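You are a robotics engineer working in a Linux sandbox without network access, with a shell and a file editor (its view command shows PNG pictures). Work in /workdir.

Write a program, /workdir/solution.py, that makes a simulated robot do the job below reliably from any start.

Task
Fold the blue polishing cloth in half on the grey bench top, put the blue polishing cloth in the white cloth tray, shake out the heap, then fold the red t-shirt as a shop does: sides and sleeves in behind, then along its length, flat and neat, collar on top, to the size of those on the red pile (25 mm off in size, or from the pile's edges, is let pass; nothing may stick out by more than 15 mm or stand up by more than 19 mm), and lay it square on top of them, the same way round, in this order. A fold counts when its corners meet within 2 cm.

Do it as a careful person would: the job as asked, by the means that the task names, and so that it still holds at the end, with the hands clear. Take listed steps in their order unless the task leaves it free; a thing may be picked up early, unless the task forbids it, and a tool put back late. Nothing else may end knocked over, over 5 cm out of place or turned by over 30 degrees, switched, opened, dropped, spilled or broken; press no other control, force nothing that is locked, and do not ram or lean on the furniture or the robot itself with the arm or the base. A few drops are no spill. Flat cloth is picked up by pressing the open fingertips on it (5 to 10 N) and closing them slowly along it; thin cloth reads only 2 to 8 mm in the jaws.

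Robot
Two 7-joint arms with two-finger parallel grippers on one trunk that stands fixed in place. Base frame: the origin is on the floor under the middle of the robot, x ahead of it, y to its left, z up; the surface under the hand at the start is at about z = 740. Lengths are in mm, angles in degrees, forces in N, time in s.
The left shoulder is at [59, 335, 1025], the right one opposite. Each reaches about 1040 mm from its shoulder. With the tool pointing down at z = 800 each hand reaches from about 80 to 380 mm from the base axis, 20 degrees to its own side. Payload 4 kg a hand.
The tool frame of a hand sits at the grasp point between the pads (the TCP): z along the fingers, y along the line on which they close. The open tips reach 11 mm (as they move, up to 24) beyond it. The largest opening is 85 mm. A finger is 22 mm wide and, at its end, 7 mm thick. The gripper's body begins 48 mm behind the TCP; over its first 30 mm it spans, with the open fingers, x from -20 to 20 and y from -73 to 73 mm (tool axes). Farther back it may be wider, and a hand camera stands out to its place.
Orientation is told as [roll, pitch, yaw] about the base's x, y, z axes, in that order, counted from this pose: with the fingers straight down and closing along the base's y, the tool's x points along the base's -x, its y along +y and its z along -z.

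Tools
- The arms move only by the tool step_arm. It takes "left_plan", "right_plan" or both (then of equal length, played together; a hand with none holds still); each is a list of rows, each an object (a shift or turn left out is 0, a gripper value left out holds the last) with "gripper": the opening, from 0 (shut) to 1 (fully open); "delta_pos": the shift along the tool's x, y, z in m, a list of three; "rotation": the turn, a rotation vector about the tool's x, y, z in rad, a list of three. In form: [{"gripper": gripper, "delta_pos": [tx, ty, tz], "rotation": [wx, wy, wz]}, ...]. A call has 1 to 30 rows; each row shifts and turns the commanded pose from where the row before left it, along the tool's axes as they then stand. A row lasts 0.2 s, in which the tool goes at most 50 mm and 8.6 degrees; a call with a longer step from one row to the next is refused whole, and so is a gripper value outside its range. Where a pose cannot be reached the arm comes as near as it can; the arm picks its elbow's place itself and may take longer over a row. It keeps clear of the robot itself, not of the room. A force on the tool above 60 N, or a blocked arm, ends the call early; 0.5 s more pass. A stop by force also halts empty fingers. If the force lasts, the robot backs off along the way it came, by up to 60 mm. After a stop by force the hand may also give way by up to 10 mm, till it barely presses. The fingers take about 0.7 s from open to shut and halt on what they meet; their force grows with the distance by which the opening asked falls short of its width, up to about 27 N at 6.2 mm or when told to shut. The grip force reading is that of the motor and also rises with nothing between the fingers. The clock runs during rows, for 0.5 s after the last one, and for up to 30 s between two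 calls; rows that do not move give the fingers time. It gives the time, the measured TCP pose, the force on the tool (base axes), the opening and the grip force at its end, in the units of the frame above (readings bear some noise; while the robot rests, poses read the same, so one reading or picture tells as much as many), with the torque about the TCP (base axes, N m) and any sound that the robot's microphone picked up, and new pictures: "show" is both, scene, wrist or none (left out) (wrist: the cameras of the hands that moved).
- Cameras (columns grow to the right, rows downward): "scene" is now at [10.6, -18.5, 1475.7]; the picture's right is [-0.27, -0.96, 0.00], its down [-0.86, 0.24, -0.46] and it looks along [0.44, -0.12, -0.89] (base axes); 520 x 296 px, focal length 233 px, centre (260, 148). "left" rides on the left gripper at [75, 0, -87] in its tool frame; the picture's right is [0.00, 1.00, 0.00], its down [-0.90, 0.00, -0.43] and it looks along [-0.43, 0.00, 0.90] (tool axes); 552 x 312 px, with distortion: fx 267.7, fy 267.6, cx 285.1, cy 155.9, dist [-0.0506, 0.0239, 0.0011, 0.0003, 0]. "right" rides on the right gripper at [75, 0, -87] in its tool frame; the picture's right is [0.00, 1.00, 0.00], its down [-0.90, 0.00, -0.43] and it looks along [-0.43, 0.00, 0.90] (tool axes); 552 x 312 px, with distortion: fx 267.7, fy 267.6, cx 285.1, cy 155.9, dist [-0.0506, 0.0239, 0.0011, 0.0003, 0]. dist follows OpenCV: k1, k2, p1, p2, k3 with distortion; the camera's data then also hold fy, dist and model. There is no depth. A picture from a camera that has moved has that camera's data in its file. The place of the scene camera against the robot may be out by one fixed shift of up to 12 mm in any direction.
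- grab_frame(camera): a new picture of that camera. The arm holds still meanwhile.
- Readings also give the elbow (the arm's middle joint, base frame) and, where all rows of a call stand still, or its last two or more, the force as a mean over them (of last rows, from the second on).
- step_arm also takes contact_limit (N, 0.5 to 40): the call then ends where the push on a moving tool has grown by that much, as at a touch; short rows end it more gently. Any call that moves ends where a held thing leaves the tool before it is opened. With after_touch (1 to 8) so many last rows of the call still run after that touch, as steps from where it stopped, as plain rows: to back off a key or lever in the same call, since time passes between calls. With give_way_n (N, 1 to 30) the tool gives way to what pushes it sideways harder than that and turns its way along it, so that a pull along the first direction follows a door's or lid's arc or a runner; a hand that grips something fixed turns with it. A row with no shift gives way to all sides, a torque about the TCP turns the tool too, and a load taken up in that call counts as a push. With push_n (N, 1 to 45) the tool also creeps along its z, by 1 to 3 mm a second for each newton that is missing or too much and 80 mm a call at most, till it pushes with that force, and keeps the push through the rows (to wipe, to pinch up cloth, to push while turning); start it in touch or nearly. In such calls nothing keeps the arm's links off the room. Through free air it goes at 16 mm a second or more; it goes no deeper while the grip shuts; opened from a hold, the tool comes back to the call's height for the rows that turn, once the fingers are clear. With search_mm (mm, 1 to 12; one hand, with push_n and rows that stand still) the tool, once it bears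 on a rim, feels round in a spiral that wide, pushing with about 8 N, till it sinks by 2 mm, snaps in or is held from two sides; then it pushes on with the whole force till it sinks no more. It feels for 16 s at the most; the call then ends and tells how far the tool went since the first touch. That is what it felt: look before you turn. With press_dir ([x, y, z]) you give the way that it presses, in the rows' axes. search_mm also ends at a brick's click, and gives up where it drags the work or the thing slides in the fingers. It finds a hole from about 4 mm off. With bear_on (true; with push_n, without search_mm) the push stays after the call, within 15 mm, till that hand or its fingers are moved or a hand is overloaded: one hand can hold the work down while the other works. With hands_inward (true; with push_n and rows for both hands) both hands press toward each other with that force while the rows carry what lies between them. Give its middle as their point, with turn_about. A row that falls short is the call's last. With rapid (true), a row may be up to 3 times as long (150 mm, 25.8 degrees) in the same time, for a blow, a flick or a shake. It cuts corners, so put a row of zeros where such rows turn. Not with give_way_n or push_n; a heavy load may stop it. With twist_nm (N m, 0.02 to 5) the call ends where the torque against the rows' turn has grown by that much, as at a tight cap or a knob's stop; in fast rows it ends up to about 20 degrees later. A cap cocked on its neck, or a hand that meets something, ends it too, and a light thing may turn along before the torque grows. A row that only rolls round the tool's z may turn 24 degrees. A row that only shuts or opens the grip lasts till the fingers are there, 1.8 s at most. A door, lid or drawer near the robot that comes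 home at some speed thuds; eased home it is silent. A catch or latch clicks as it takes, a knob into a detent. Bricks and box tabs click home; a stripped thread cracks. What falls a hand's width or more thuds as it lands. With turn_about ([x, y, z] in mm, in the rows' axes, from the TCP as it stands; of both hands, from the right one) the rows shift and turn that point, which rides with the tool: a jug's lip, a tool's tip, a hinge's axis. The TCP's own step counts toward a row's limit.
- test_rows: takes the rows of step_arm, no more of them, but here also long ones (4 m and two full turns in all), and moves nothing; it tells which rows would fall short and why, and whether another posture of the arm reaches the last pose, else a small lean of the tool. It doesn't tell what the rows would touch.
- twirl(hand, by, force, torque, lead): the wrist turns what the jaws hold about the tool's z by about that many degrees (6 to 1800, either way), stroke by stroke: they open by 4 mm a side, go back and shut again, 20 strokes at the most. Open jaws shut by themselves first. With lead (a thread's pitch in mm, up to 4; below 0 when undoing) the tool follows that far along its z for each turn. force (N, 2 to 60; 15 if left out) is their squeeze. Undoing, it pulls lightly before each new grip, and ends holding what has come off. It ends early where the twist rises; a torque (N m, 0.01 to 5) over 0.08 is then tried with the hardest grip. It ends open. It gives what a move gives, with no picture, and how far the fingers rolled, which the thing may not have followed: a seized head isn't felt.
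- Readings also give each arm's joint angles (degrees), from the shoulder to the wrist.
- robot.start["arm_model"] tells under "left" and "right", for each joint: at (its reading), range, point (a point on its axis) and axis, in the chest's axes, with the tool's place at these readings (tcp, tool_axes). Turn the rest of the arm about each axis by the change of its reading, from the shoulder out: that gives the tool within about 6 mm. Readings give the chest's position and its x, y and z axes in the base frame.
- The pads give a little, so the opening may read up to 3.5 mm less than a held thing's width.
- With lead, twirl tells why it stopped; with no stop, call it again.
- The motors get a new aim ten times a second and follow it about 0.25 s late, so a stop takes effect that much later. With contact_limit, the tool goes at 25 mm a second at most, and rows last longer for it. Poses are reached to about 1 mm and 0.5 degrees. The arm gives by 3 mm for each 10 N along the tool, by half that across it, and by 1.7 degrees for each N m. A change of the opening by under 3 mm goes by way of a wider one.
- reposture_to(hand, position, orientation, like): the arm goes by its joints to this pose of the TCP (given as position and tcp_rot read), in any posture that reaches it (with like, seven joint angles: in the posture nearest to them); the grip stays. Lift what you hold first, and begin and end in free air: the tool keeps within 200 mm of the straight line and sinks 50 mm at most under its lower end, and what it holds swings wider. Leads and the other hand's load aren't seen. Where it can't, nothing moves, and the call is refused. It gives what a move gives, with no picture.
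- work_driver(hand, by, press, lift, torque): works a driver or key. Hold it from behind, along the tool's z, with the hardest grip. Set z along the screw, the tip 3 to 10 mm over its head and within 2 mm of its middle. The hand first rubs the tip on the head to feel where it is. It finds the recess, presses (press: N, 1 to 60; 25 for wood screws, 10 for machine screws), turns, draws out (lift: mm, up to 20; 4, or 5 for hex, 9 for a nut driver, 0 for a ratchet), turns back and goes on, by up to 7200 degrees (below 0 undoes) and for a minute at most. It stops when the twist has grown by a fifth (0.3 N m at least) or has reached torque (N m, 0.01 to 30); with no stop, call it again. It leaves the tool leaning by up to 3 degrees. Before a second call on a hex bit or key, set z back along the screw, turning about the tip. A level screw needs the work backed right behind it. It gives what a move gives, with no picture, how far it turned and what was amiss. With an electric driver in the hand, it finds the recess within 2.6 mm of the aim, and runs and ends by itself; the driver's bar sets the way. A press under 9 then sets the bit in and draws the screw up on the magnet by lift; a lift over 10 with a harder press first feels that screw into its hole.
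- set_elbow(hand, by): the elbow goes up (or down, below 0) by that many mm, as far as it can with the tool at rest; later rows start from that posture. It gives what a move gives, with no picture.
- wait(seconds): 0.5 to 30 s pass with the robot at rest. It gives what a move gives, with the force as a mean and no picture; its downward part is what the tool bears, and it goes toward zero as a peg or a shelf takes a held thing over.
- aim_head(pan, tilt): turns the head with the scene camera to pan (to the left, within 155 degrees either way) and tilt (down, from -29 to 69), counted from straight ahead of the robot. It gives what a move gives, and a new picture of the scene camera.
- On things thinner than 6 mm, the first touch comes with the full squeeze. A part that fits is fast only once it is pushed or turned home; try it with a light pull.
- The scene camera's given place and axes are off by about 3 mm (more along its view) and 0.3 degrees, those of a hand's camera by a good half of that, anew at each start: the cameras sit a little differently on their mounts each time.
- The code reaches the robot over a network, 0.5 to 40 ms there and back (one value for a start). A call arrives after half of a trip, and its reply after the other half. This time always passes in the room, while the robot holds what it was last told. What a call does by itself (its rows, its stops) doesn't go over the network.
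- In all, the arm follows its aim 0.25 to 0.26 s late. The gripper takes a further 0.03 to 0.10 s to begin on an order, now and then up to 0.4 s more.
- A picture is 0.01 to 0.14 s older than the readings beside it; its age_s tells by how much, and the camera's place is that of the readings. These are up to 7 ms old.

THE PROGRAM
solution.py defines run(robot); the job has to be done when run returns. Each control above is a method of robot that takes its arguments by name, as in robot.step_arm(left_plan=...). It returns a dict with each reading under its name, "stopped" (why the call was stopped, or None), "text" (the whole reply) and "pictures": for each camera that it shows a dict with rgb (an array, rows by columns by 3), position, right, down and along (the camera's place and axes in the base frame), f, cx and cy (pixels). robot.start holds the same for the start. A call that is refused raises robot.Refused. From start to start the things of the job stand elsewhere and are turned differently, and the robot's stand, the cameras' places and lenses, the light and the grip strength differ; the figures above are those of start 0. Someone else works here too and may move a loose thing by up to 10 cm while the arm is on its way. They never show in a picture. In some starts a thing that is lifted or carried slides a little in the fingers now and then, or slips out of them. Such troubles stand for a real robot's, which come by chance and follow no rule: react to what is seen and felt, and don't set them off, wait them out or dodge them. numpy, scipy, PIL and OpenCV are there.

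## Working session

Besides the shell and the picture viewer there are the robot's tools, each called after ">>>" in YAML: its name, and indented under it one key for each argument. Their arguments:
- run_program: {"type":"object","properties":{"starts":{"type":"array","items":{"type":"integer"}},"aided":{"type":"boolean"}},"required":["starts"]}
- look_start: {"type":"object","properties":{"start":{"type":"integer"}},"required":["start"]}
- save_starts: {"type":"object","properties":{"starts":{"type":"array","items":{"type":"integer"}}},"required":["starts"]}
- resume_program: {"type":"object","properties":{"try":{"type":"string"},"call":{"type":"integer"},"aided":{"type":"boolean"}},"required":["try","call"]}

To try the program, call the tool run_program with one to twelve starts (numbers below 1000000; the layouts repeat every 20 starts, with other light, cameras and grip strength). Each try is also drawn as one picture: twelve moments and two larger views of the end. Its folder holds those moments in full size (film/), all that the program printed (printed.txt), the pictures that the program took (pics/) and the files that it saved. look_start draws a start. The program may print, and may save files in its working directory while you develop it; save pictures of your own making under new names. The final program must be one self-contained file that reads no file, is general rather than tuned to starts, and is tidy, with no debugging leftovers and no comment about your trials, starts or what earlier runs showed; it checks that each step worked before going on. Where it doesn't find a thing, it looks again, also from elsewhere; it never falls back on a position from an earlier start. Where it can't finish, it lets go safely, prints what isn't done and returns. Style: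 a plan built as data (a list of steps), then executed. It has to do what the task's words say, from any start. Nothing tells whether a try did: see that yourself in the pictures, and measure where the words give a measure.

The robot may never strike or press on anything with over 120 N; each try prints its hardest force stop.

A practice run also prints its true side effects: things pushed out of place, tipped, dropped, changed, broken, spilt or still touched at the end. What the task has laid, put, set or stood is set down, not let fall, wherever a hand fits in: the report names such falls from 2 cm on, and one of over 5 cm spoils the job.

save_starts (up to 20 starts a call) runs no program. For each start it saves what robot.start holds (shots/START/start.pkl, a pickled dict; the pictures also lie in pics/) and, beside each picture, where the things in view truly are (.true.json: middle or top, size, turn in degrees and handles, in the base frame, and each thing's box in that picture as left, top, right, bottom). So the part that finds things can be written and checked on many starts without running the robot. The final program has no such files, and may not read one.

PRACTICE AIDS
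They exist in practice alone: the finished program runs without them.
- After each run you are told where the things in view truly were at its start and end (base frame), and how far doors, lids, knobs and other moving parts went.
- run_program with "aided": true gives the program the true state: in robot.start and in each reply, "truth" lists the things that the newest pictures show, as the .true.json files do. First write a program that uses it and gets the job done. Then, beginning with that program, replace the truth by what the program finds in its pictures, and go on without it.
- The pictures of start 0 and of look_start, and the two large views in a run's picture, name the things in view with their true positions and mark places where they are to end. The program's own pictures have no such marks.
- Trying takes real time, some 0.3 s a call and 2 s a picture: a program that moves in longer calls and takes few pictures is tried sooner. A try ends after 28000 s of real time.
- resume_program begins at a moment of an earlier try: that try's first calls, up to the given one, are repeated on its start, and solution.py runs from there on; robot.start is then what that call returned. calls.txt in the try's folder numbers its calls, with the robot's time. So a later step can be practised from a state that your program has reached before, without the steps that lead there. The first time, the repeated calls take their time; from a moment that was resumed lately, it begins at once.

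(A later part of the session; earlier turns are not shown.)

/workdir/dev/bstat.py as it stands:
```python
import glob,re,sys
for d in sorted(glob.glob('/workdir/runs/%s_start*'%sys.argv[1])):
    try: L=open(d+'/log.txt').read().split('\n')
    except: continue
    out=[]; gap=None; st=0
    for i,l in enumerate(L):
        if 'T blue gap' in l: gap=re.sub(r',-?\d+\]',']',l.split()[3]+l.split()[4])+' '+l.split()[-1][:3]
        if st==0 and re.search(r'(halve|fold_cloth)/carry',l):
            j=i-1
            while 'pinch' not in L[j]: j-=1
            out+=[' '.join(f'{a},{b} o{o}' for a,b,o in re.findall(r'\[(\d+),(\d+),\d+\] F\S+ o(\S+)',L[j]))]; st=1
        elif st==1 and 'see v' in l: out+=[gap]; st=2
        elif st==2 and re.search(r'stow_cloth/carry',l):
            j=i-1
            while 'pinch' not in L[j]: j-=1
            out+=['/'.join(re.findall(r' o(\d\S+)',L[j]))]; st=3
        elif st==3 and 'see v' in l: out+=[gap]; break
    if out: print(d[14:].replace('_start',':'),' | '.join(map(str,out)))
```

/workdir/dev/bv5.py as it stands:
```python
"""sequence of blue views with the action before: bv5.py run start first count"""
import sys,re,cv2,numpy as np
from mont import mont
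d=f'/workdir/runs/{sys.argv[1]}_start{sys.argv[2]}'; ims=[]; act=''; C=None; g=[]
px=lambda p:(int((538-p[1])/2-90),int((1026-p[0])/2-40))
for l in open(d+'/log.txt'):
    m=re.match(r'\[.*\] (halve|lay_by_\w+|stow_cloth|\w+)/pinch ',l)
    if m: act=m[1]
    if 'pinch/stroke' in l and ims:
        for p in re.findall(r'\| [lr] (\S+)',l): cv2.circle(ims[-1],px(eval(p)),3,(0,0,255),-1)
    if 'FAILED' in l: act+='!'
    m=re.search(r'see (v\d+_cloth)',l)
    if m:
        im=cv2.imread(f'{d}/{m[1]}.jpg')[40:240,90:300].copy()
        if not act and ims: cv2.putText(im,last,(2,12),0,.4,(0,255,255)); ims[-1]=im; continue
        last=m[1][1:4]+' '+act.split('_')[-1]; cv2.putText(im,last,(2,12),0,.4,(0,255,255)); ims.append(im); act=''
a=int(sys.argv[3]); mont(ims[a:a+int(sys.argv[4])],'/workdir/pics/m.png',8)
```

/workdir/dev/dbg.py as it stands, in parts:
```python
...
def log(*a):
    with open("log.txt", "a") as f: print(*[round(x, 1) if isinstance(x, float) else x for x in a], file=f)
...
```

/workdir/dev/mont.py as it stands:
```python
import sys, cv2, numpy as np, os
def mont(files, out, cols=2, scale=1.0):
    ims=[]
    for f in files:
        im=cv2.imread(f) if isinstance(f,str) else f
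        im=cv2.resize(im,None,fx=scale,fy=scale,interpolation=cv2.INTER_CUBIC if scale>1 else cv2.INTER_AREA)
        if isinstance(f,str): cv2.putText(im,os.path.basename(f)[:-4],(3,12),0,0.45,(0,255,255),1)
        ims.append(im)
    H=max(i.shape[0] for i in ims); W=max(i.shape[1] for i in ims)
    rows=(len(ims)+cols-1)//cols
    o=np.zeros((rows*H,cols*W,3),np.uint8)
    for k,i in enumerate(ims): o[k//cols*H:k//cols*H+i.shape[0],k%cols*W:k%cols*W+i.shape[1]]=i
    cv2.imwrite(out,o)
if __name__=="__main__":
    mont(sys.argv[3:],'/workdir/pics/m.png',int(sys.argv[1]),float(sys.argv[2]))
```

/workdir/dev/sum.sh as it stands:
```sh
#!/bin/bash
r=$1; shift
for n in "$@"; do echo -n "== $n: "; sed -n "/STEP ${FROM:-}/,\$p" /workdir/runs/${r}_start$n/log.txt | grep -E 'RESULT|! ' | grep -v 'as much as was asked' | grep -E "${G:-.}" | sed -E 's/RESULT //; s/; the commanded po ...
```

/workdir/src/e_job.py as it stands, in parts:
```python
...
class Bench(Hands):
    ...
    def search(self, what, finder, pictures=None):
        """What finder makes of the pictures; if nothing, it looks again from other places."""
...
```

```bash
cd /workdir; cp -r src src_022; FROM=shake_out G='span|neck|flat |FAILED|strip|packet|height|! ' W=75 dev/sum.sh 022 $(seq 132 141) 143 | sed 's/the t-shirt[^;]*;/;/g; s/ area / a/g; s/span //g'; python dev/bstat.py 022
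```

```text
== 132: 696;718;725;neck 3.1 -34 a211 up;flat 5.4 -87 up hem -637 125 470 a296;FAILED lay_flat ;748;neck 5.7 50 a159 down;719;neck 3.7 -40 a224 up;flat 3.5 -92 up hem -674 61 470 a310;strip 2.7 [-4. -5. -5. -2. -5.] [281. 274. 269. 278. 283.] top 764;height 823 top 819;packet off [ -5. 5. -16. 13.] size [11. 29.] out 7.2 neck 1.6 [187. -3.] to;FAILED check_square ;764;neck 1.8 39 a231 up;flat 2.4 -94 up hem -673 -6.8 472 a309;strip 2.7 [-21. -22. -21. -19. -21.] [272. 267. 269. 277. 281.] top 761;height 821 top 820;packet off [-5. 5. -0. 17.] size [10. 17.] out 9.3 neck 2.0 [189. 17.] top ;height 822 top 820;
== 133: 732;neck 3.1 -41 a223 up;flat 7.0 -85 up hem -639 115 467 a302;FAILED lay_flat ;716;701;740;neck 1.8 45 a198 down;705;neck 2.4 -43 a180 up;flat 1.9 -94 up hem -625 3.4 482 a276;strip 2.7 [ 0. 8. 10. 9. -1.] [273. 254. 251. 258. 273.] top 768;height 835 top 829;height 835 top 829;packet off [ -4. 6. -16. -3.] size [10. 13.] out 13 neck 2.9 [192. -14.] to;height 836 top 829;FAILED check_flat a part of ;710;746;neck 6.4 49 a180 down;746;neck 3.5 -50 a199 down;FAILED shake_out it takes too long;
== 134: 748;neck 3.2 -43 a203 up;flat 2.2 -93 up hem -666 46 466 a305;strip 1.6 [-13. -9. -9. -10. -11.] [264. 260. 262. 267. 270.] top 769;height 828 top 822;height 827 top 821;packet off [ -2. 6. -18. 1.] size [ 8. 20.] out 11 neck 1.2 [190. -15.] top;height 827 top 821;
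== 135: 708;708;751;neck 3.5 -49 a193 up; ! stopped in row 6 (right hand): the held thing left the tool;FAILED lay_flat the right hand holds nothing;668;703;742;neck 3.2 40 a226 up;flat 3.8 -99 up hem -671 -31 461 a295;flat 3.9 -95 up hem -669 4.2 465 a303;FAILED lay_flat ;750;neck 3.1 41 a239 up;flat 4.8 -98 up hem -675 -29 462 a297;FAILED lay_flat ;750;neck 3.4 42 a242 up;flat 3.0 -97 up hem -671 -7.6 463 a296;strip 2.2 [-10. -10. -10. -11. -15.] [259. 256. 261. 271. 275.] top 765; ! left short: row 28 (row 28: the arm is stretched; short by 6.0 mm and 2.; ! left short: row 4 (row 4: joint 4 at its end ; short by 4.0 mm and 1.0 d;height 823 top 822;packet off [-3. 2. 6. 23.] size [ 5. 17.] out 8.0 neck 1.6 [186. 18.] top 8;height 823 top 822;
== 136: 720;neck 3.9 -47 a192 up;flat 6.8 -90 down hem -527 148 446 a250;FAILED lay_flat ;713;730;neck 6.1 19 a172 down;725;neck 6.9 -67 a215 down;735;neck 4.1 -37 a202 down;681;neck 2.7 -36 a185 up;flat 4.4 -94 up hem -673 41 466 a303;flat 4.9 -96 up hem -666 39 470 a303;FAILED lay_flat ;744;neck 4.0 47 a153 down;699;neck 2.9 -49 a174 up;flat 3.7 -94 up hem -653 1.1 474 a295;flat 3.1 -112 up hem -638 -26 476 a293;FAILED fold_near_side the cloth does not lie as it should;
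== 137: 732;neck 2.7 -37 a217 up;flat 2.6 -91 up hem -674 28 456 a302;strip 2.1 [11. 11. 9. 12. 14.] [270. 262. 266. 271. 280.] top 765; ! left short: row 29 (row 29: joint 4 at its end ; short by 5.0 mm and 1.0; ! left short: row 1 (row 1: joint 4 at its end ; short by 8.0 mm and 2.0 d; ! left short: row 1 (row 1: joint 4 at its end ; short by 3.0 mm and 1.0 d;height 826 top 823;height 829 top 825;packet off [ -4. -2. -13. 14.] size [ 2. 27.] out 16 neck 2.7 [182. 1.] top;FAILED check_square ;743;neck 3.5 40 a227 up;flat 2.4 -95 up hem -673 -34 467 a309;strip 2.9 [5. 8. 6. 5. 7.] [269. 261. 269. 268. 272.] top 767; ! left short: row 30 (row 30: joint 4 at its end ; short by 4.0 mm and 1.0; ! left short: row 1 (row 1: joint 4 at its end ; short by 4.0 mm and 1.0 d; ! left short: row 1 (row 1: joint 4 at its end ; short by 3.0 mm and 0.0 d;height 824 top 820;packet off [-4. -4. -5. 11.] size [ 0. 16.] out 8.4 neck 2.6 [182. 7.] top ;height 823 top 820;
== 138: 643;698;720;neck 3.2 -48 a202 down;713;neck 3.2 -46 a205 up;flat 2.4 -94 up hem -671 21 472 a308;strip 2.4 [ 9. 9. 10. 10. 9.] [273. 267. 265. 274. 274.] top 764;height 823 top 819;packet off [ -5. 3. -11. 6.] size [ 8. 17.] out 6.8 neck 2.3 [187. -5.] top;height 823 top 819;
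== 139: 669;688;670;707;neck 6.4 67 a231 down;696;676;756;neck 2.9 41 a216 up;flat 2.6 -94 up hem -667 -8.7 468 a300;strip 2.4 [-7. -5. -3. -3. -4.] [280. 273. 264. 268. 268.] top 765;height 823 top 823;packet off [-2. 12. 4. 17.] size [14. 14.] out 7.6 neck 2.5 [193. 15.] top ;height 822 top 823;
== 140: 742;neck 4.1 -43 a226 up;flat 3.8 -93 up hem -673 60 473 a311;flat 3.3 -93 up hem -671 44 468 a310;strip 2.1 [ 9. 8. 11. 9. 8.] [260. 258. 266. 275. 281.] top 766;height 822 top 819;packet off [ -8. -0. -16. -3.] size [ 8. 13.] out 7.5 neck 2.9 [187. -12.] ;height 822 top 819;
== 141: 698;693;759;neck 3.4 -40 a230 up;flat 3.1 -95 up hem -670 32 472 a304;strip 2.0 [4. 4. 4. 6. 4.] [266. 264. 264. 272. 276.] top 763;height 824 top 821;packet off [-7. 2. -4. 1.] size [9. 6.] out 6.9 neck 2.0 [183. -0.] top 821;height 824 top 821;
== 143: 700;733;neck 2.8 41 a214 down;771;neck 3.3 -41 a225 up;flat 2.2 -96 up hem -668 21 421 a295;strip 2.5 [-9. -8. -9. -7. -7.] [263. 256. 264. 270. 274.] top 765;height 825 top 821;height 822 top 820;packet off [ 2. 13. -3. 6.] size [11. 9.] out 7.8 neck 1.8 [198. 14.] top 8;height 821 top 820;
022:132 724,392 o2.4 718,178 o2.6 | [5,-1][-3,-3] 760 | 1.9/2.2 | [6,0][0,-2] 764
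022:133 724,396 o2.4 715,175 o2.0 | [4,1][0,0] 763 | 1.9/2.1 | [6,3][4,1] 765
022:134 724,391 o2.4 718,176 o2.2 | [4,1][0,0] 762 | 2.4/1.9 | [5,2][0,0] 763
022:135 724,390 o2.4 716,178 o2.1 | [3,2][-2,2] 759 | 2.5/3.2 | [5,5][5,3] 766
022:136 724,392 o2.1 718,175 o2.0 | [2,2][2,1] 760 | 2.0/2.0 | [5,4][4,1] 764
022:137 726,393 o2.3 718,177 o2.3 | [7,0][-2,0] 761 | 2.5/3.6 | [7,1][-1,1] 761
022:138 725,393 o2.5 719,177 o2.4 | [4,0][-3,-1] 761 | 1.9/1.8 | [6,0][0,-1] 764
022:139 724,392 o2.5 716,177 o2.2 | [4,1][0,0] 761 | 2.0/2.0 | [5,4][4,1] 763
022:140 724,391 o2.4 718,176 o2.0 | [4,1][0,1] 763 | 2.1/2.0 | [5,4][3,2] 763
022:141 723,393 o2.6 718,176 o2.0 | [6,0][-3,0] 762 | 2.5/2.0 | [3,6][8,5] 760
022:142 724,390 o2.6 718,176 o2.7 | [26,-6][-3,-10] 762
022:143 725,392 o2.6 719,176 o2.1 | [6,1][0,0] 761 | 2.2/2.1 | [8,2][3,1] 764
```

```bash
cd /workdir/dev; cat > lv.py <<'E'
"""views before and after each spread: prints args for tv.py"""
import sys,re
for a in sys.argv[2:]:
    prev=v=None
    for l in open(f'/workdir/runs/{sys.argv[1]}_start{a}/log.txt'):
        m=re.search(r'see (v\d+)_shirt',l)
        if m: prev,v=v,m[1]
        if l.startswith('RESULT flat'): print(f'{sys.argv[1]}:{a}:{prev} {sys.argv[1]}:{a}:{v}')
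E
H0=60 H=450 python tv.py 0.55 8 $(python lv.py 022 132 133 135 136 140 | grep -v xx)
```

```text
(no output)
```

View /workdir/pics/m.png

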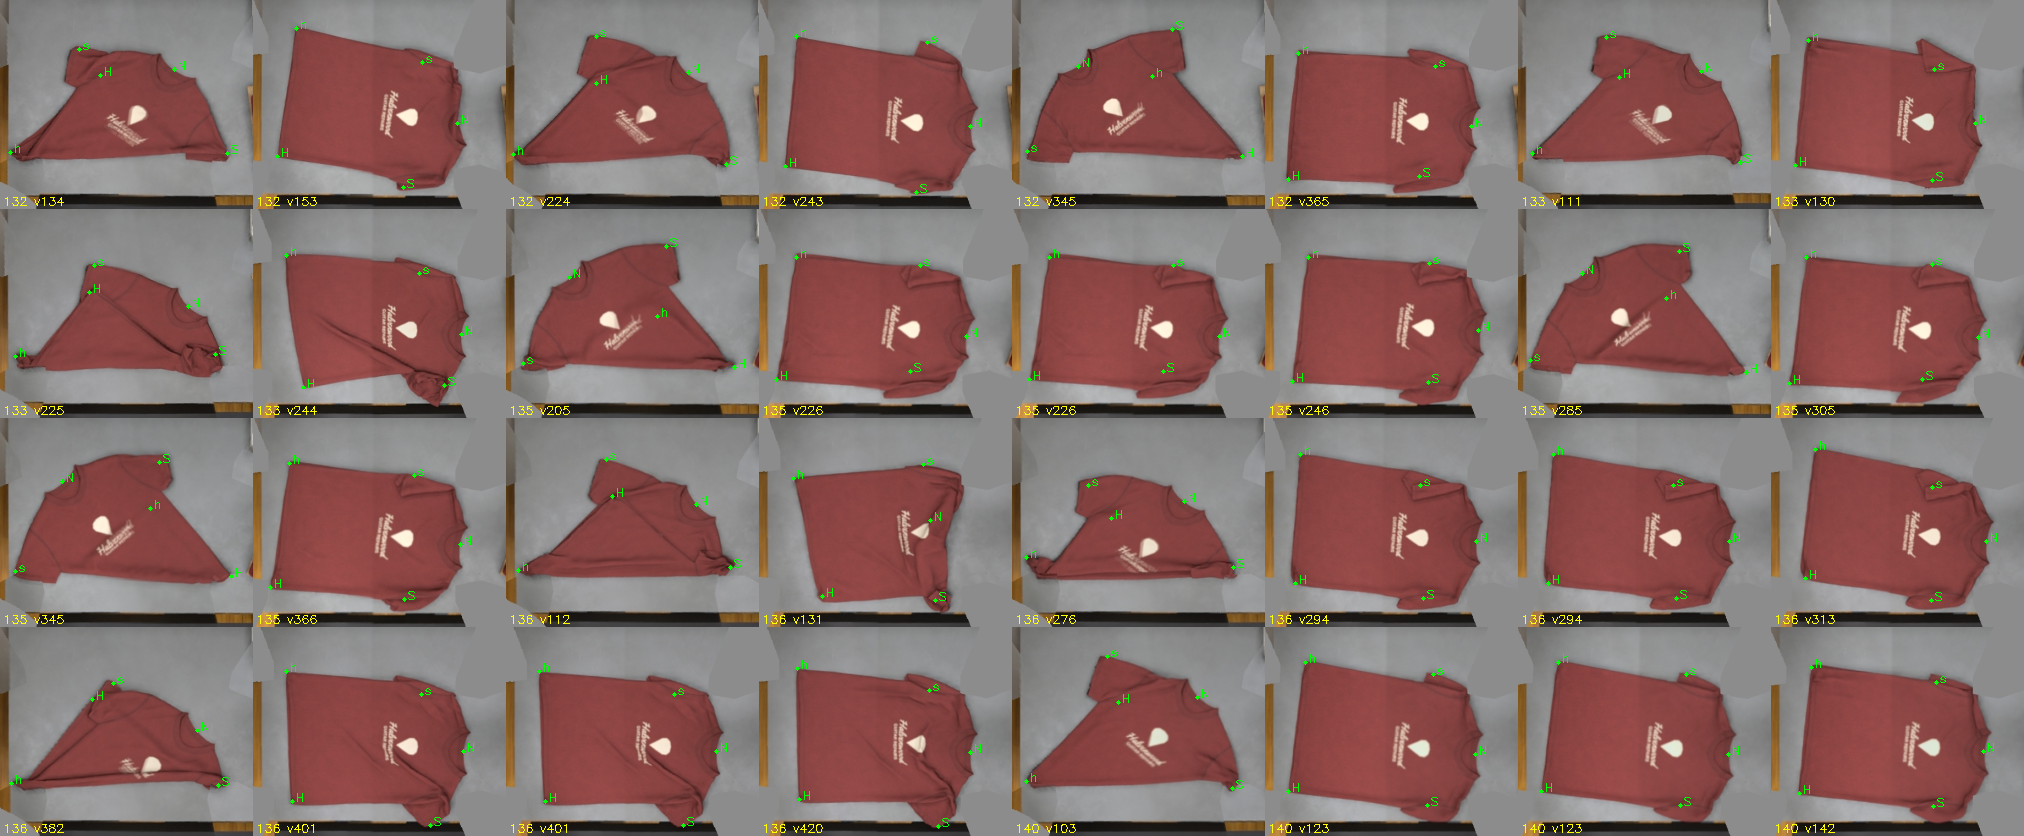

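```bash
cd /workdir/dev; python - <<'E'
import cv2,numpy as np
from mont import mont
ims=[]
for n,v,e in ((135,226,3.8),(135,305,4.8),(136,294,4.4),(136,313,4.9),(140,123,3.8),(132,153,5.4),(133,130,7.0),(135,366,3.0),(132,365,2.4),(132,243,3.5)):
    im=cv2.imread(f'/workdir/runs/022_start{n}/v{v}_shirt.jpg')[130:420,250:410]
    im=np.clip(cv2.resize(im,None,fx=1.25,fy=1.25,interpolation=cv2.INTER_CUBIC)*1.6,0,255).astype(np.uint8); cv2.putText(im,f'{n} {e}',(2,12),0,.45,(0,255,255)); ims.append(im)
mont(ims,'/workdir/pics/m2.png',10)
E
python bv5.py 022 142 0 16; sed -n '/STEP fold_cloth/,$p' ../runs/022_start142/log.txt | grep -E 'stroke|T blue|RESULT|!' | sed -E 's/ [0-9]+s t=[0-9.]+//; s/ j\[[^]]*\]//g' | cut -c1-150
```

```text
RESULT cloth True 98.6
[30] pinch/stroke 7 | l [724,390,766] F[-1.5,-0.7,8.1] o2.6 | r [718,176,766] F[0.8,1.4,7.1] o2.7
   T blue gap [-215,9,1] [-218,8,0] c [722,288,742] top 759.0
   T blue gap [28,-5,-2] [-3,-9,-2] c [786,171,745] top 768.0
   T blue gap [26,-6,-2] [-3,-10,-2] c [785,178,743] top 762.0
RESULT cloth False 48.3
[39] pinch/stroke 9 | l [740,66,767] F[0.6,0.4,4.2] o2.4
   T blue gap [26,-8,-2] [-4,-7,-2] c [778,161,743] top 761.0
   T blue gap [-121,14,-33] [63,69,-108] c [784,401,1034] top 1181.0
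   T blue gap [-103,5,-34] [74,42,-104] c [785,398,1033] top 1181.0
   T blue gap [-60,18,-41] [-56,100,5] c [768,98,749] top 782.0
   T blue gap [-60,18,-40] [-62,94,4] c [768,98,749] top 781.0
RESULT cloth False 47.2
    ! left short: row 4 (row 4: joint 4 at its end ; short by 18.0 mm and 5.0 degrees)
    ! left short: row 1 (row 1: joint 4 at its end ; short by 4.0 mm and 1.0 degrees)
[57] pinch/stroke 9 | l [859,3,859] F[-0.1,0.6,-0.1] o0.2
RESULT FAILED fold_cloth the left hand holds nothing
    ! left short: row 3 (row 3: joint 4 at its end ; short by 29.0 mm and 0.0 degrees)
RESULT cloth False 47.0
    ! left short: row 4 (row 4: joint 4 at its end ; short by 10.0 mm and 3.0 degrees)
    ! left short: row 1 (row 1: joint 4 at its end ; short by 4.0 mm and 1.0 degrees)
[71] pinch/stroke 9 | l [851,-1,858] F[-0.2,-0.1,1.2] o0.3
RESULT FAILED fold_cloth the left hand holds nothing
    ! left short: row 2 (row 2: joint 4 at its end ; short by 10.0 mm and 0.0 degrees)
RESULT cloth False 47.0
    ! left short: row 4 (row 4: joint 4 at its end ; short by 19.0 mm and 5.0 degrees)
    ! left short: row 1 (row 1: joint 4 at its end ; short by 4.0 mm and 1.0 degrees)
[85] pinch/stroke 9 | l [854,5,856] F[-0.2,-0.2,-0.7] o0.0
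RESULT FAILED fold_cloth the left hand holds nothing
    ! left short: row 2 (row 2: joint 4 at its end ; short by 19.0 mm and 0.0 degrees)
RESULT cloth False 47.1
    ! left short: row 4 (row 4: joint 4 at its end ; short by 14.0 mm and 4.0 degrees)
    ! left short: row 1 (row 1: joint 4 at its end ; short by 4.0 mm and 1.0 degrees)
[99] pinch/stroke 9 | l [854,6,859] F[0.8,-0.5,-0.1] o0.1
RESULT FAILED fold_cloth the left hand holds nothing
    ! left short: row 2 (row 2: joint 4 at its end ; short by 10.0 mm and 0.0 degrees)
RESULT cloth False 47.2
    ! left short: row 4 (row 4: joint 4 at its end ; short by 11.0 mm and 3.0 degrees)
    ! left short: row 1 (row 1: joint 4 at its end ; short by 4.0 mm and 1.0 degrees)
[113] pinch/stroke 9 | l [860,6,860] F[0.5,-0.8,0.9] o0.0
RESULT FAILED fold_cloth the left hand holds nothing
    ! left short: row 2 (row 2: joint 4 at its end ; short by 10.0 mm and 0.0 degrees)
RESULT cloth False 47.2
    ! left short: row 4 (row 4: joint 4 at its end ; short by 14.0 mm and 4.0 degrees)
    ! left short: row 1 (row 1: joint 4 at its end ; short by 4.0 mm and 1.0 degrees)
[127] pinch/stroke 9 | l [857,4,860] F[-1.0,0.2,-0.2] o0.0
RESULT FAILED fold_cloth the left hand holds nothing
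    ! left short: row 2 (row 2: joint 4 at its end ; short by 10.0 mm and 0.0 degrees)
    ! left short: row 1 (row 1: joint 4 at its end ; short by 25.0 mm and 0.0 degrees)
```

View /workdir/pics/m2.png

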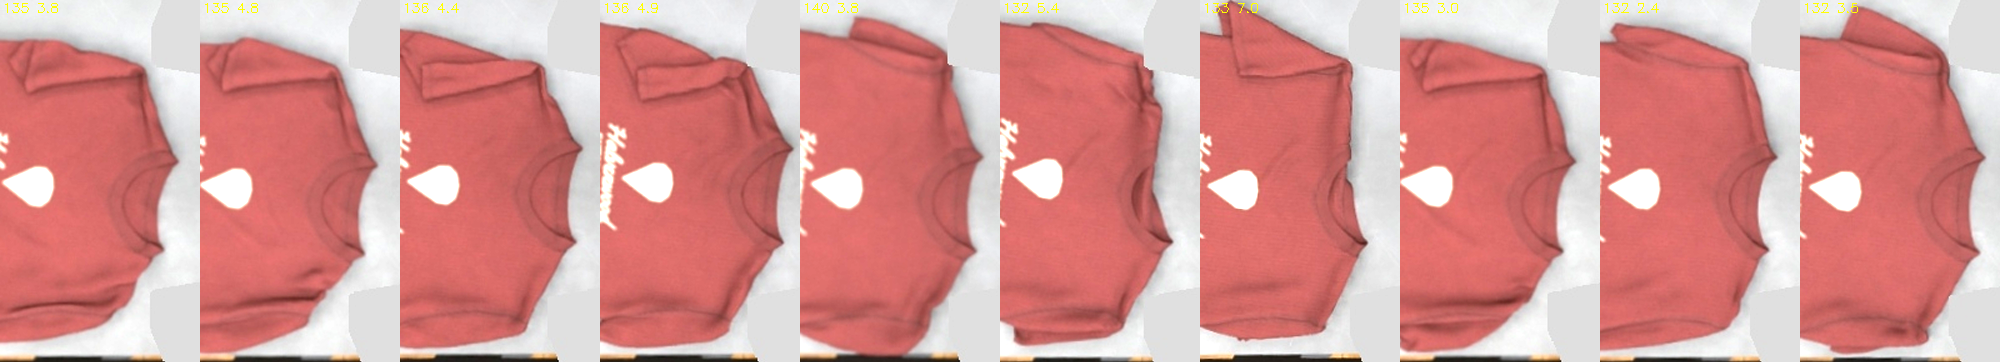

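View /workdir/pics/m.png

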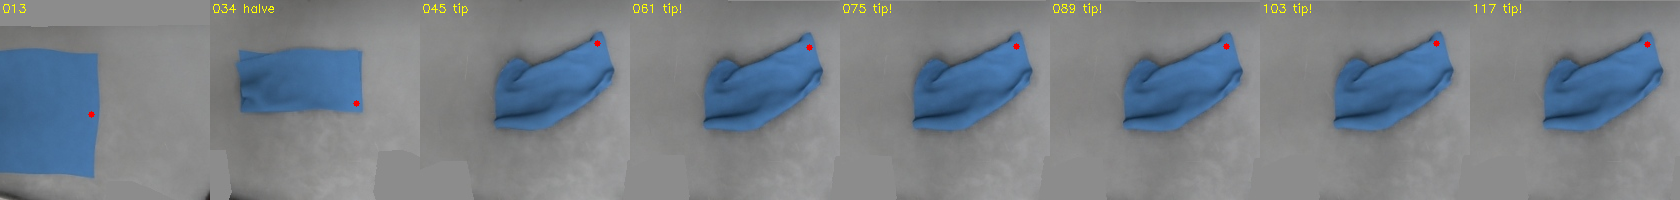

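```bash
cd /workdir; wc -l src/*.py; cat src/a_head.py src/b_motion.py
```

```text
   92 src/a_head.py
  351 src/b_motion.py
  214 src/c_vision.py
  180 src/d_skills.py
  132 src/e_job.py
  202 src/f_cloth.py
  359 src/g_shirt.py
   53 src/h_plan.py
 1583 total
import itertools
from collections import namedtuple

import cv2
import numpy as np
from scipy import ndimage, optimize
from scipy.spatial import cKDTree
from scipy.spatial.transform import Rotation as Rot

HANDS = ("left", "right")
SIDE = {"left": 1.0, "right": -1.0}
OTHER = {"left": "right", "right": "left"}
AHEAD, LEFT, UP = np.eye(3)
FINGERS_DOWN = np.diag([-1.0, 1.0, -1.0])
WIDE = 85.0

# The fixed furniture, in mm in the base frame.
BENCH_Z = 740.0
BENCH_NEAR, BENCH_FAR, BENCH_RIGHT, BENCH_LEFT = 208.0, 988.0, -830.0, 500.0
SHELF_X, SHELF_LEFT, SHELF_Z = 775.0, 230.0, 1305.0


class Failed(Exception):
    """A step did not work."""


# ---------------------------------------------------------------- geometry

def vec(*v):
    return np.array(v, float)


def norm(v):
    return float(np.linalg.norm(v))


def unit(v):
    return np.asarray(v, float) / max(norm(v), 1e-9)


def at(p, z=BENCH_Z):
    return vec(p[0], p[1], z)


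def flat(v):
    return unit(at(v, 0.0))


def across(v):
    """The level direction a quarter turn to the left of v."""
    return vec(-v[1], v[0], 0.0)


def heading(v):
    return float(np.degrees(np.arctan2(v[1], v[0])))


def toward(angle):
    return vec(np.cos(np.radians(angle)), np.sin(np.radians(angle)), 0.0)


def wrap(angle, period=360.0):
    return (angle + period / 2) % period - period / 2


def turn(axis, angle):
    return Rot.from_rotvec(unit(axis) * np.radians(angle)).as_matrix()


def mix(a, b, s):
    return a + (b - a) * s


def blend(R0, R1, s):
    return R0 @ Rot.from_rotvec(Rot.from_matrix(R0.T @ R1).as_rotvec() * s).as_matrix()


def aim(azimuth=0.0, tilt=0.0, spin=0.0):
    """Tool axes with the fingers leaning by tilt toward azimuth and closing across that way."""
    return Rot.from_euler("ZYZ", [azimuth, -tilt, 180 + spin], degrees=True).as_matrix() @ FINGERS_DOWN


def tip_reach(opening):
    """How far the fingertips stand beyond the TCP at this opening."""
    return 24.2 - 57.15 * (1 - np.sqrt(1 - ((opening / 2 - 6) / 57.15) ** 2))


def tips_at(p, R, opening=0.0):
    """The pose that has the fingertips centred over p and their lowest edge at its height."""
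    tcp = p - tip_reach(opening) * R[:, 2] + 7 * at(R[:, 0], 0) * np.clip(5 * R[2, 0], -1, 1)
    tcp[2] += 13 * abs(R[2, 0]) + (opening / 2 + 7) * abs(R[2, 1])
    return tcp, R, opening


# ---------------------------------------------------------------- arms

class Chain:
    """Kinematics of one arm."""

    UPPER, FORE, TOOL = 421.0, 314.5, 309.5
    RADII = np.array([55] * 6 + [48] * 4 + [50] * 4 + [42, 16, 32, 36], float)

    def __init__(self, start, hand):
        model = start["arm_model"][hand]
        chest = vec(*start["chest position"])
        self.side = SIDE[hand]
        self.q0 = np.radians(model["at"])
        self.low, self.high = np.radians(model["range"]).T
        self.points = np.array(model["point"]) + chest
        self.axes = np.array([unit(a) for a in model["axis"]])
        self.skew = np.array([np.cross(np.eye(3), a) for a in self.axes])
        self.tcp = np.array(model["tcp"]) + chest
        self.R = Rot.from_matrix(np.array(model["tool_axes"]).T).as_matrix()
        self.shoulder = at(self.points[0], self.points[1][2])

    def forward(self, q):
        d = (q - self.q0)[:, None, None]
        turns = np.eye(3) + np.sin(d) * self.skew + (1 - np.cos(d)) * (self.skew @ self.skew)
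        R, t = np.eye(3), np.zeros(3)
        points, axes = np.empty((7, 3)), np.empty((7, 3))
        for i in range(7):
            points[i], axes[i] = R @ self.points[i] + t, R @ self.axes[i]
            R = R @ turns[i]
            t = points[i] - R @ self.points[i]
        return R @ self.tcp + t, R @ self.R, points, axes

    def follow(self, q, p, R, rounds=5):
        """The joints after the least motion from q to the pose, and by how many mm it is missed."""
        for i in range(rounds + 1):
            p1, R1, points, axes = self.forward(q)
            D = R @ R1.T
            e = np.r_[(p - p1) / 300, (D[2, 1] - D[1, 2]) / 2, (D[0, 2] - D[2, 0]) / 2, (D[1, 0] - D[0, 1]) / 2]
            if norm(e) < 2e-3 or i == rounds:
                return q, 300 * norm(e)
            a, r = axes.T, (p1 - points).T / 300
            J = np.vstack([a[[1, 2, 0]] * r[[2, 0, 1]] - a[[2, 0, 1]] * r[[1, 2, 0]], a])
            for _ in range(2):
                wanted = q + J.T @ np.linalg.solve(J @ J.T + 1e-3 * np.eye(6), e)
                stuck = (wanted < q) & (q <= self.low) | (wanted > q) & (q >= self.high)
                if not stuck.any():
                    break
                J[:, stuck] = 0
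            q = np.clip(q + (wanted - q) / max(1, 2 * norm(wanted - q)), self.low, self.high)

    def elbow(self, span, swivel=0.0):
        """The upper arm for a wrist that is span from the shoulder, swung outward by swivel from on top."""
        d, axis = norm(span), unit(span)
        along = np.clip((d * d + self.UPPER ** 2 - self.FORE ** 2) / (2 * d), -self.UPPER, self.UPPER)
        out = np.cross(axis, unit(across(span + 0.6 * max(0, span[2]) * AHEAD)))
        out = unit(out if swivel == 0 else turn(axis, -self.side * swivel) @ out)
        return along * axis + np.sqrt(self.UPPER ** 2 - along ** 2) * out

    def postures(self, p, R):
        """Joint angles that reach the pose, for several places of the elbow."""
        span = p - self.TOOL * R[:, 2] - self.shoulder
        if not 240 < norm(span) < self.UPPER + self.FORE - 2:
            return []
        found = []
        for swivel in (-25, 1, 20, 40, 60, 80, 100):
            upper = self.elbow(span, swivel)
            z, fore = unit(upper), unit(span - upper)
            y = unit(np.cross(z, fore))
            a = Rot.from_matrix(np.c_[np.cross(y, z), y, z]).as_euler("ZYZ")
            wrist = np.c_[np.cross(y, fore), y, fore].T @ R @ np.diag([-1.0, -1.0, 1.0])
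            b = Rot.from_matrix(wrist).as_euler("ZYZ")
            for c in (b, b * (1, -1, 1) + (np.pi, 0, np.pi)):
                s = self.side
                q = wrap(vec(-s * a[0], a[1], s * a[2], np.arccos(z @ fore), s * c[0], c[1], s * c[2]), 2 * np.pi)
                q, miss = self.follow(q, p, R, 12)
                if miss < 2:
                    found.append(q)
        return found

    def spheres(self, q):
        """Centres of spheres (sized as in RADII) that cover the arm, the gripper and its camera."""
        p, R, points, _ = self.forward(q)
        elbow, wrist = points[3], p - self.TOOL * R[:, 2]
        tool = np.array([[0, 0, -309], [0, 0, -245], [0, 0, -185], [0, 0, -125], [0, 0, -65], [0, 0, -5],
                         [75, 0, -100], [55, 0, -170]], float)
        return np.vstack([np.linspace(self.shoulder, elbow, 6), np.linspace(elbow, wrist, 6)[1:-1], p + tool @ R.T])

    def strain(self, qs, balls):
        """How near a run of postures comes to the joints' ends, the furniture and the trunk."""
        room = np.degrees(np.minimum(qs - self.low, self.high - qs)).min(0)
        cost = (np.maximum(0, 1 - room / vec(20, 10, 20, 5, 20, 8, 20)) ** 2).sum() * 30
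        body = np.delete(balls, 15, 1)
        radii = np.delete(self.RADII, 15)
        cost += max(0, BENCH_Z + 45 - (body[:, :12, 2] - radii[:12]).min())
        cost += max(0, BENCH_Z + 15 - (body[:, 15:, 2] - radii[15:]).min())
        cost += max(0, (body[..., 0] + radii).max() - BENCH_FAR)
        into_shelf = ((balls - vec(SHELF_X, SHELF_LEFT, SHELF_Z)) * vec(1, -1, 1)).min(-1) + self.RADII
        cost += 2 * max(0, into_shelf.max() + 15)
        cost += max(0, 110 - (np.hypot(body[:, 2:, 0], body[:, 2:, 1]) - radii[2:]).min())
        return cost + np.abs(np.diff(qs, axis=0)).max(1).sum() * 0.6


def leg(speed=48.0, rows=1, **poses):
    """A straight piece of a path: per hand (position, axes, opening); speed is in mm a row."""
    return {"speed": speed, "rows": rows, "poses": poses}


def between(a, b, s):
    return a[0] + (b[0] - a[0]) * s, blend(a[1], b[1], s), a[2] + (b[2] - a[2]) * s


def degrees_apart(R0, R1):
    return np.degrees(np.arccos(np.clip((np.trace(R0.T @ R1) - 1) / 2, -1, 1)))


def clearance(a, b):
    """The least gap between the spheres of two arms."""
    return (np.linalg.norm(a[..., None, :] - b[..., None, :, :], axis=-1) - Chain.RADII[:, None] - Chain.RADII).min()


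class Arms:
    """Moves both hands along paths of absolute poses. A gripper works as well turned by half a turn
    about its fingers; self.half says for each hand which way round it is used at present."""

    HALVES = (np.eye(3), np.diag([-1.0, -1.0, 1.0]))
    JOINT_STEP = np.radians(9.5)

    def __init__(self, robot):
        self.robot = robot
        self.last = robot.start
        self.chain = {h: Chain(robot.start, h) for h in HANDS}
        self.half = {h: np.eye(3) for h in HANDS}
        self.pose = {}
        for h in HANDS:
            self.adopt(h)

    def opening(self, h):
        return self.last[h + "_opening"]

    def force(self, h):
        return vec(*self.last.get(h + "_mean force", self.last[h + "_wrist_force"]))

    def joints(self, h):
        return np.radians(self.last[h + "_joint angles"])

    def position(self, h):
        return vec(*self.last[h + "_position"])

    def axes(self, h):
        return Rot.from_euler("xyz", self.last[h + "_tcp_rot"], degrees=True).as_matrix() @ FINGERS_DOWN

    def tips(self, h):
        p, R, opening = self.pose[h]
        return p - tips_at(vec(0, 0, 0), R, opening)[0]

    def holds(self, h):
        return self.pose[h][2] == 0 and self.opening(h) > 0.8

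    def adopt(self, h, opening=None):
        """Takes the measured pose as the commanded one, as the robot does after a stop."""
        if opening is None:
            shut = self.opening(h) < 12 or self.last[h + "_finger_force"] > 15
            opening = 0.0 if shut else min(WIDE, self.opening(h))
        self.pose[h] = (self.position(h), self.axes(h) @ self.half[h], opening)

    def shifted(self, h, by=0.0, opening=None):
        p, R, w = self.pose[h]
        return p + by, R, w if opening is None else opening

    def awkwardness(self, h, p, R, point=(0, 0, 24)):
        """0 if an arm easily brings that point of its tool to p with these axes, else more."""
        chain = self.chain[h]
        wrist = p - R @ (vec(*point) + Chain.TOOL * UP)
        span = wrist - chain.shoulder
        d, bend = norm(span), np.degrees(np.arccos(0.999 * unit(span - chain.elbow(span)) @ R[:, 2]))
        room = min(norm(wrist[:2]), norm((wrist - self.chain[OTHER[h]].shoulder)[:2]))
        return max(0, 0.7 * (d - 690), 5 * (d - 712), 5 * (275 - d), 3 * (bend - 102), 5 * (205 - room),
                   (170 - wrist[0]) * np.clip(-SIDE[h] * wrist[1] / 100, 0, 2))

    def reaching(self, h, p, azimuth=None, tilt=0.0, point=(0, 0, 24)):
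        """Tool axes that lean along azimuth, as nearly by tilt as lets that point of the tool reach p."""
        azimuth = heading(p - self.chain[h].shoulder) if azimuth is None else azimuth

        def cost(t):
            return abs(t - tilt) + self.awkwardness(h, p, aim(azimuth, t), point)

        return aim(azimuth, tilt if cost(tilt) == 0 else min(tilt + np.arange(-70, 71, 1.5), key=cost))

    def nearest(self, h, p, R):
        """The tool axes nearest to R with which the fingertips reach p."""
        def bent(v):
            return R @ Rot.from_rotvec(np.radians([v[0], v[1], 0])).as_matrix()

        if self.awkwardness(h, p, R) == 0:
            return R
        return bent(optimize.minimize(lambda v: norm(v) + self.awkwardness(h, p, bent(v)), (0, 0), method="Nelder-Mead",
                                      tol=0.5, options={"initial_simplex": [(0, 0), (15, 0), (0, 15)]}).x)

    def call(self, name, **arguments):
        reply = getattr(self.robot, name)(**arguments)
        if "left_position" in reply:
            self.last = reply
        return reply

    @staticmethod
    def pieces(start, legs, most_turn=8.4):
        """For each leg: its first poses, its last poses and the number of rows that it needs."""
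        for piece in legs:
            end = {**start, **piece["poses"]}
            need = max(max(norm(end[h][0] - start[h][0]) / piece["speed"],
                           degrees_apart(start[h][1], end[h][1]) / most_turn) for h in HANDS)
            yield start, end, max(piece["rows"], int(np.ceil(need - 1e-6)))
            start = end

    def rows(self, legs, rapid=False):
        """The poses row by row, slowed where a joint would have to turn too fast."""
        q = {h: self.joints(h) for h in HANDS}
        rows = []
        for start, end, n in self.pieces(dict(self.pose), legs, 25.0 if rapid else 8.4):
            grid = np.linspace(0, 1, 2 * n + 1)
            time = np.full(2 * n, 0.5)
            for h in HANDS:
                if start[h] is not end[h] and not rapid:
                    for i, s in enumerate(grid):
                        p, R, _ = between(start[h], end[h], s)
                        before, q[h] = q[h], self.chain[h].follow(q[h], p, R @ self.half[h])[0]
                        if i:
                            time[i - 1] = max(time[i - 1], min(4, np.abs(q[h] - before).max() / self.JOINT_STEP))
            clock = np.r_[0, np.cumsum(time)]
            for t in np.linspace(0, clock[-1], int(np.ceil(clock[-1] - 1e-6)) + 1)[1:]:
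                rows.append({h: between(start[h], end[h], np.interp(t, clock, grid)) for h in HANDS})
        return rows

    def go(self, *legs, **options):
        """Runs the legs. Returns the reason if the robot stopped on the way."""
        hands = [h for h in HANDS if any(h in piece["poses"] for piece in legs)]
        rows = self.rows(legs, options.get("rapid", False))
        while rows:
            plans = {h + "_plan": [] for h in hands}
            for row in rows[:30]:
                for h in hands:
                    (p0, R0, _), (p1, R1, opening) = self.pose[h], row[h]
                    R0, R1 = R0 @ self.half[h], R1 @ self.half[h]
                    plans[h + "_plan"].append({"gripper": float(np.clip(opening / WIDE, 0, 1)),
                                               "delta_pos": (R0.T @ (p1 - p0) / 1000).tolist(),
                                               "rotation": Rot.from_matrix(R0.T @ R1).as_rotvec().tolist()})
                    self.pose[h] = row[h]
            stopped = self.call("step_arm", **plans, **options)["stopped"]
            for h in HANDS:
                if stopped:
                    self.adopt(h)
                elif norm(self.position(h) - self.pose[h][0]) > 4 + 1.5 * norm(self.force(h)):
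                    self.adopt(h, self.pose[h][2])
            if stopped:
                return stopped
            rows = rows[30:] and self.rows([leg(49.0, **rows[30])]) + rows[31:]
        return None

    def move(self, *legs, **options):
        """Runs legs on which nothing should stop the robot."""
        stopped = self.go(*legs, **options)
        if stopped:
            raise Failed(f"the robot stopped ({stopped})")

    def options(self, h, legs, halves):
        """Ways for one arm to run the legs, as (cost, half turn, posture to begin in, spheres)."""
        chain, now = self.chain[h], self.joints(h)
        first = {**self.pose, **legs[0]["poses"]}
        coarse = [{**piece, "speed": max(70.0, piece["speed"]), "rows": 1} for piece in legs[1:]]
        rest, rapid = [], [False] * 12
        for piece, (a, b, n) in zip(coarse, self.pieces(first, coarse, 14.0)):
            rest += [between(a[h], b[h], s) for s in np.linspace(0, 1, n + 1)[1:]]
            rapid += [piece["speed"] > 70] * n

        def trace(q, poses, half):
            qs, worst = [q], 0.0
            for p, R, _ in poses:
                if worst < 40:
                    q, miss = chain.follow(q, p, R @ half)
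                    worst = max(worst, miss)
                qs.append(q)
            return qs, worst

        def option(half, q):
            if q is None:
                here = (self.pose[h][0], self.pose[h][1] @ self.half[h] @ half, 0.0)
                qs, miss = trace(now, [between(here, first[h], s) for s in np.linspace(0, 1, 13)[1:]] + rest, half)
            else:
                qs, miss = trace(q, rest, half)
                qs = list(np.linspace(now, q, 13))[:-1] + qs
            balls = np.array([chain.spheres(x) for x in qs[1:]])
            haste = np.degrees(np.abs(np.diff(qs, axis=0))[rapid].max(initial=0))
            cost = chain.strain(np.array(qs), balls) + 5 * max(0, miss - 2) + 2 * max(0, haste - 11)
            cost += 2 * qs[12][2] ** 2 + (0 if q is None else 4)
            return cost, half, q, balls

        if h not in legs[0]["poses"]:
            return [option(self.half[h], None)]
        found = [option(half, q) for half in halves for q in [None] + chain.postures(first[h][0], first[h][1] @ half)]
        return sorted(found, key=lambda way: way[0])[:12]

    def choose(self, legs, halves=HALVES):
        """The cost of the best pair of ways for both arms, and that pair."""
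        best = None
        for pair in itertools.product(*(self.options(h, legs, halves) for h in HANDS)):
            cost = pair[0][0] + pair[1][0] + 30 * max(0, 1 - clearance(pair[0][3], pair[1][3]) / 50) ** 2
            if best is None or cost < best[0]:
                best = cost, dict(zip(HANDS, pair))
        return best

    def begin(self, legs, halves=HALVES):
        """Runs the first leg, through free air, into postures from which all the others can follow."""
        cost, ways = self.choose(legs, halves)
        first = legs[0]["poses"]
        for h in first:
            p, R, opening = self.pose[h]
            self.pose[h], self.half[h] = (p, R @ self.half[h] @ ways[h][1], opening), ways[h][1]
        direct = {h: first[h] for h in first if ways[h][2] is None}
        if len(direct) == len(first):
            self.go(leg(**direct))
        else:
            order = sorted(first, key=lambda h: -min(clearance(ways[h][3][:12], ways[OTHER[h]][3][0]),
                                                     clearance(ways[h][3][11], ways[OTHER[h]][3][:12])))
            for h in order + order[:1]:
                if self.arrived({h: first[h]}, 10):
                    continue
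                if h in direct:
                    self.go(leg(**direct))
                else:
                    self.reposture(h, first[h], ways[h][2])
        if len(direct) < len(first) or not self.arrived(first, 4):
            self.go(legs[0])
        if not self.arrived(first, 15):
            raise Failed("a hand cannot get to its place")
        return cost

    def arrived(self, poses, within):
        return all(norm(self.position(h) - p) < within and degrees_apart(self.axes(h) @ self.half[h], R) < within / 2
                   for h, (p, R, _) in poses.items())

    def reposture(self, h, pose, q):
        angles = Rot.from_matrix(pose[1] @ self.half[h] @ FINGERS_DOWN).as_euler("xyz", degrees=True)
        try:
            self.call("reposture_to", hand=h, position=pose[0].tolist(), orientation=angles.tolist(),
                      like=np.degrees(q).tolist())
        except self.robot.Refused:
            return False
        self.adopt(h, self.pose[h][2])
        return True
```

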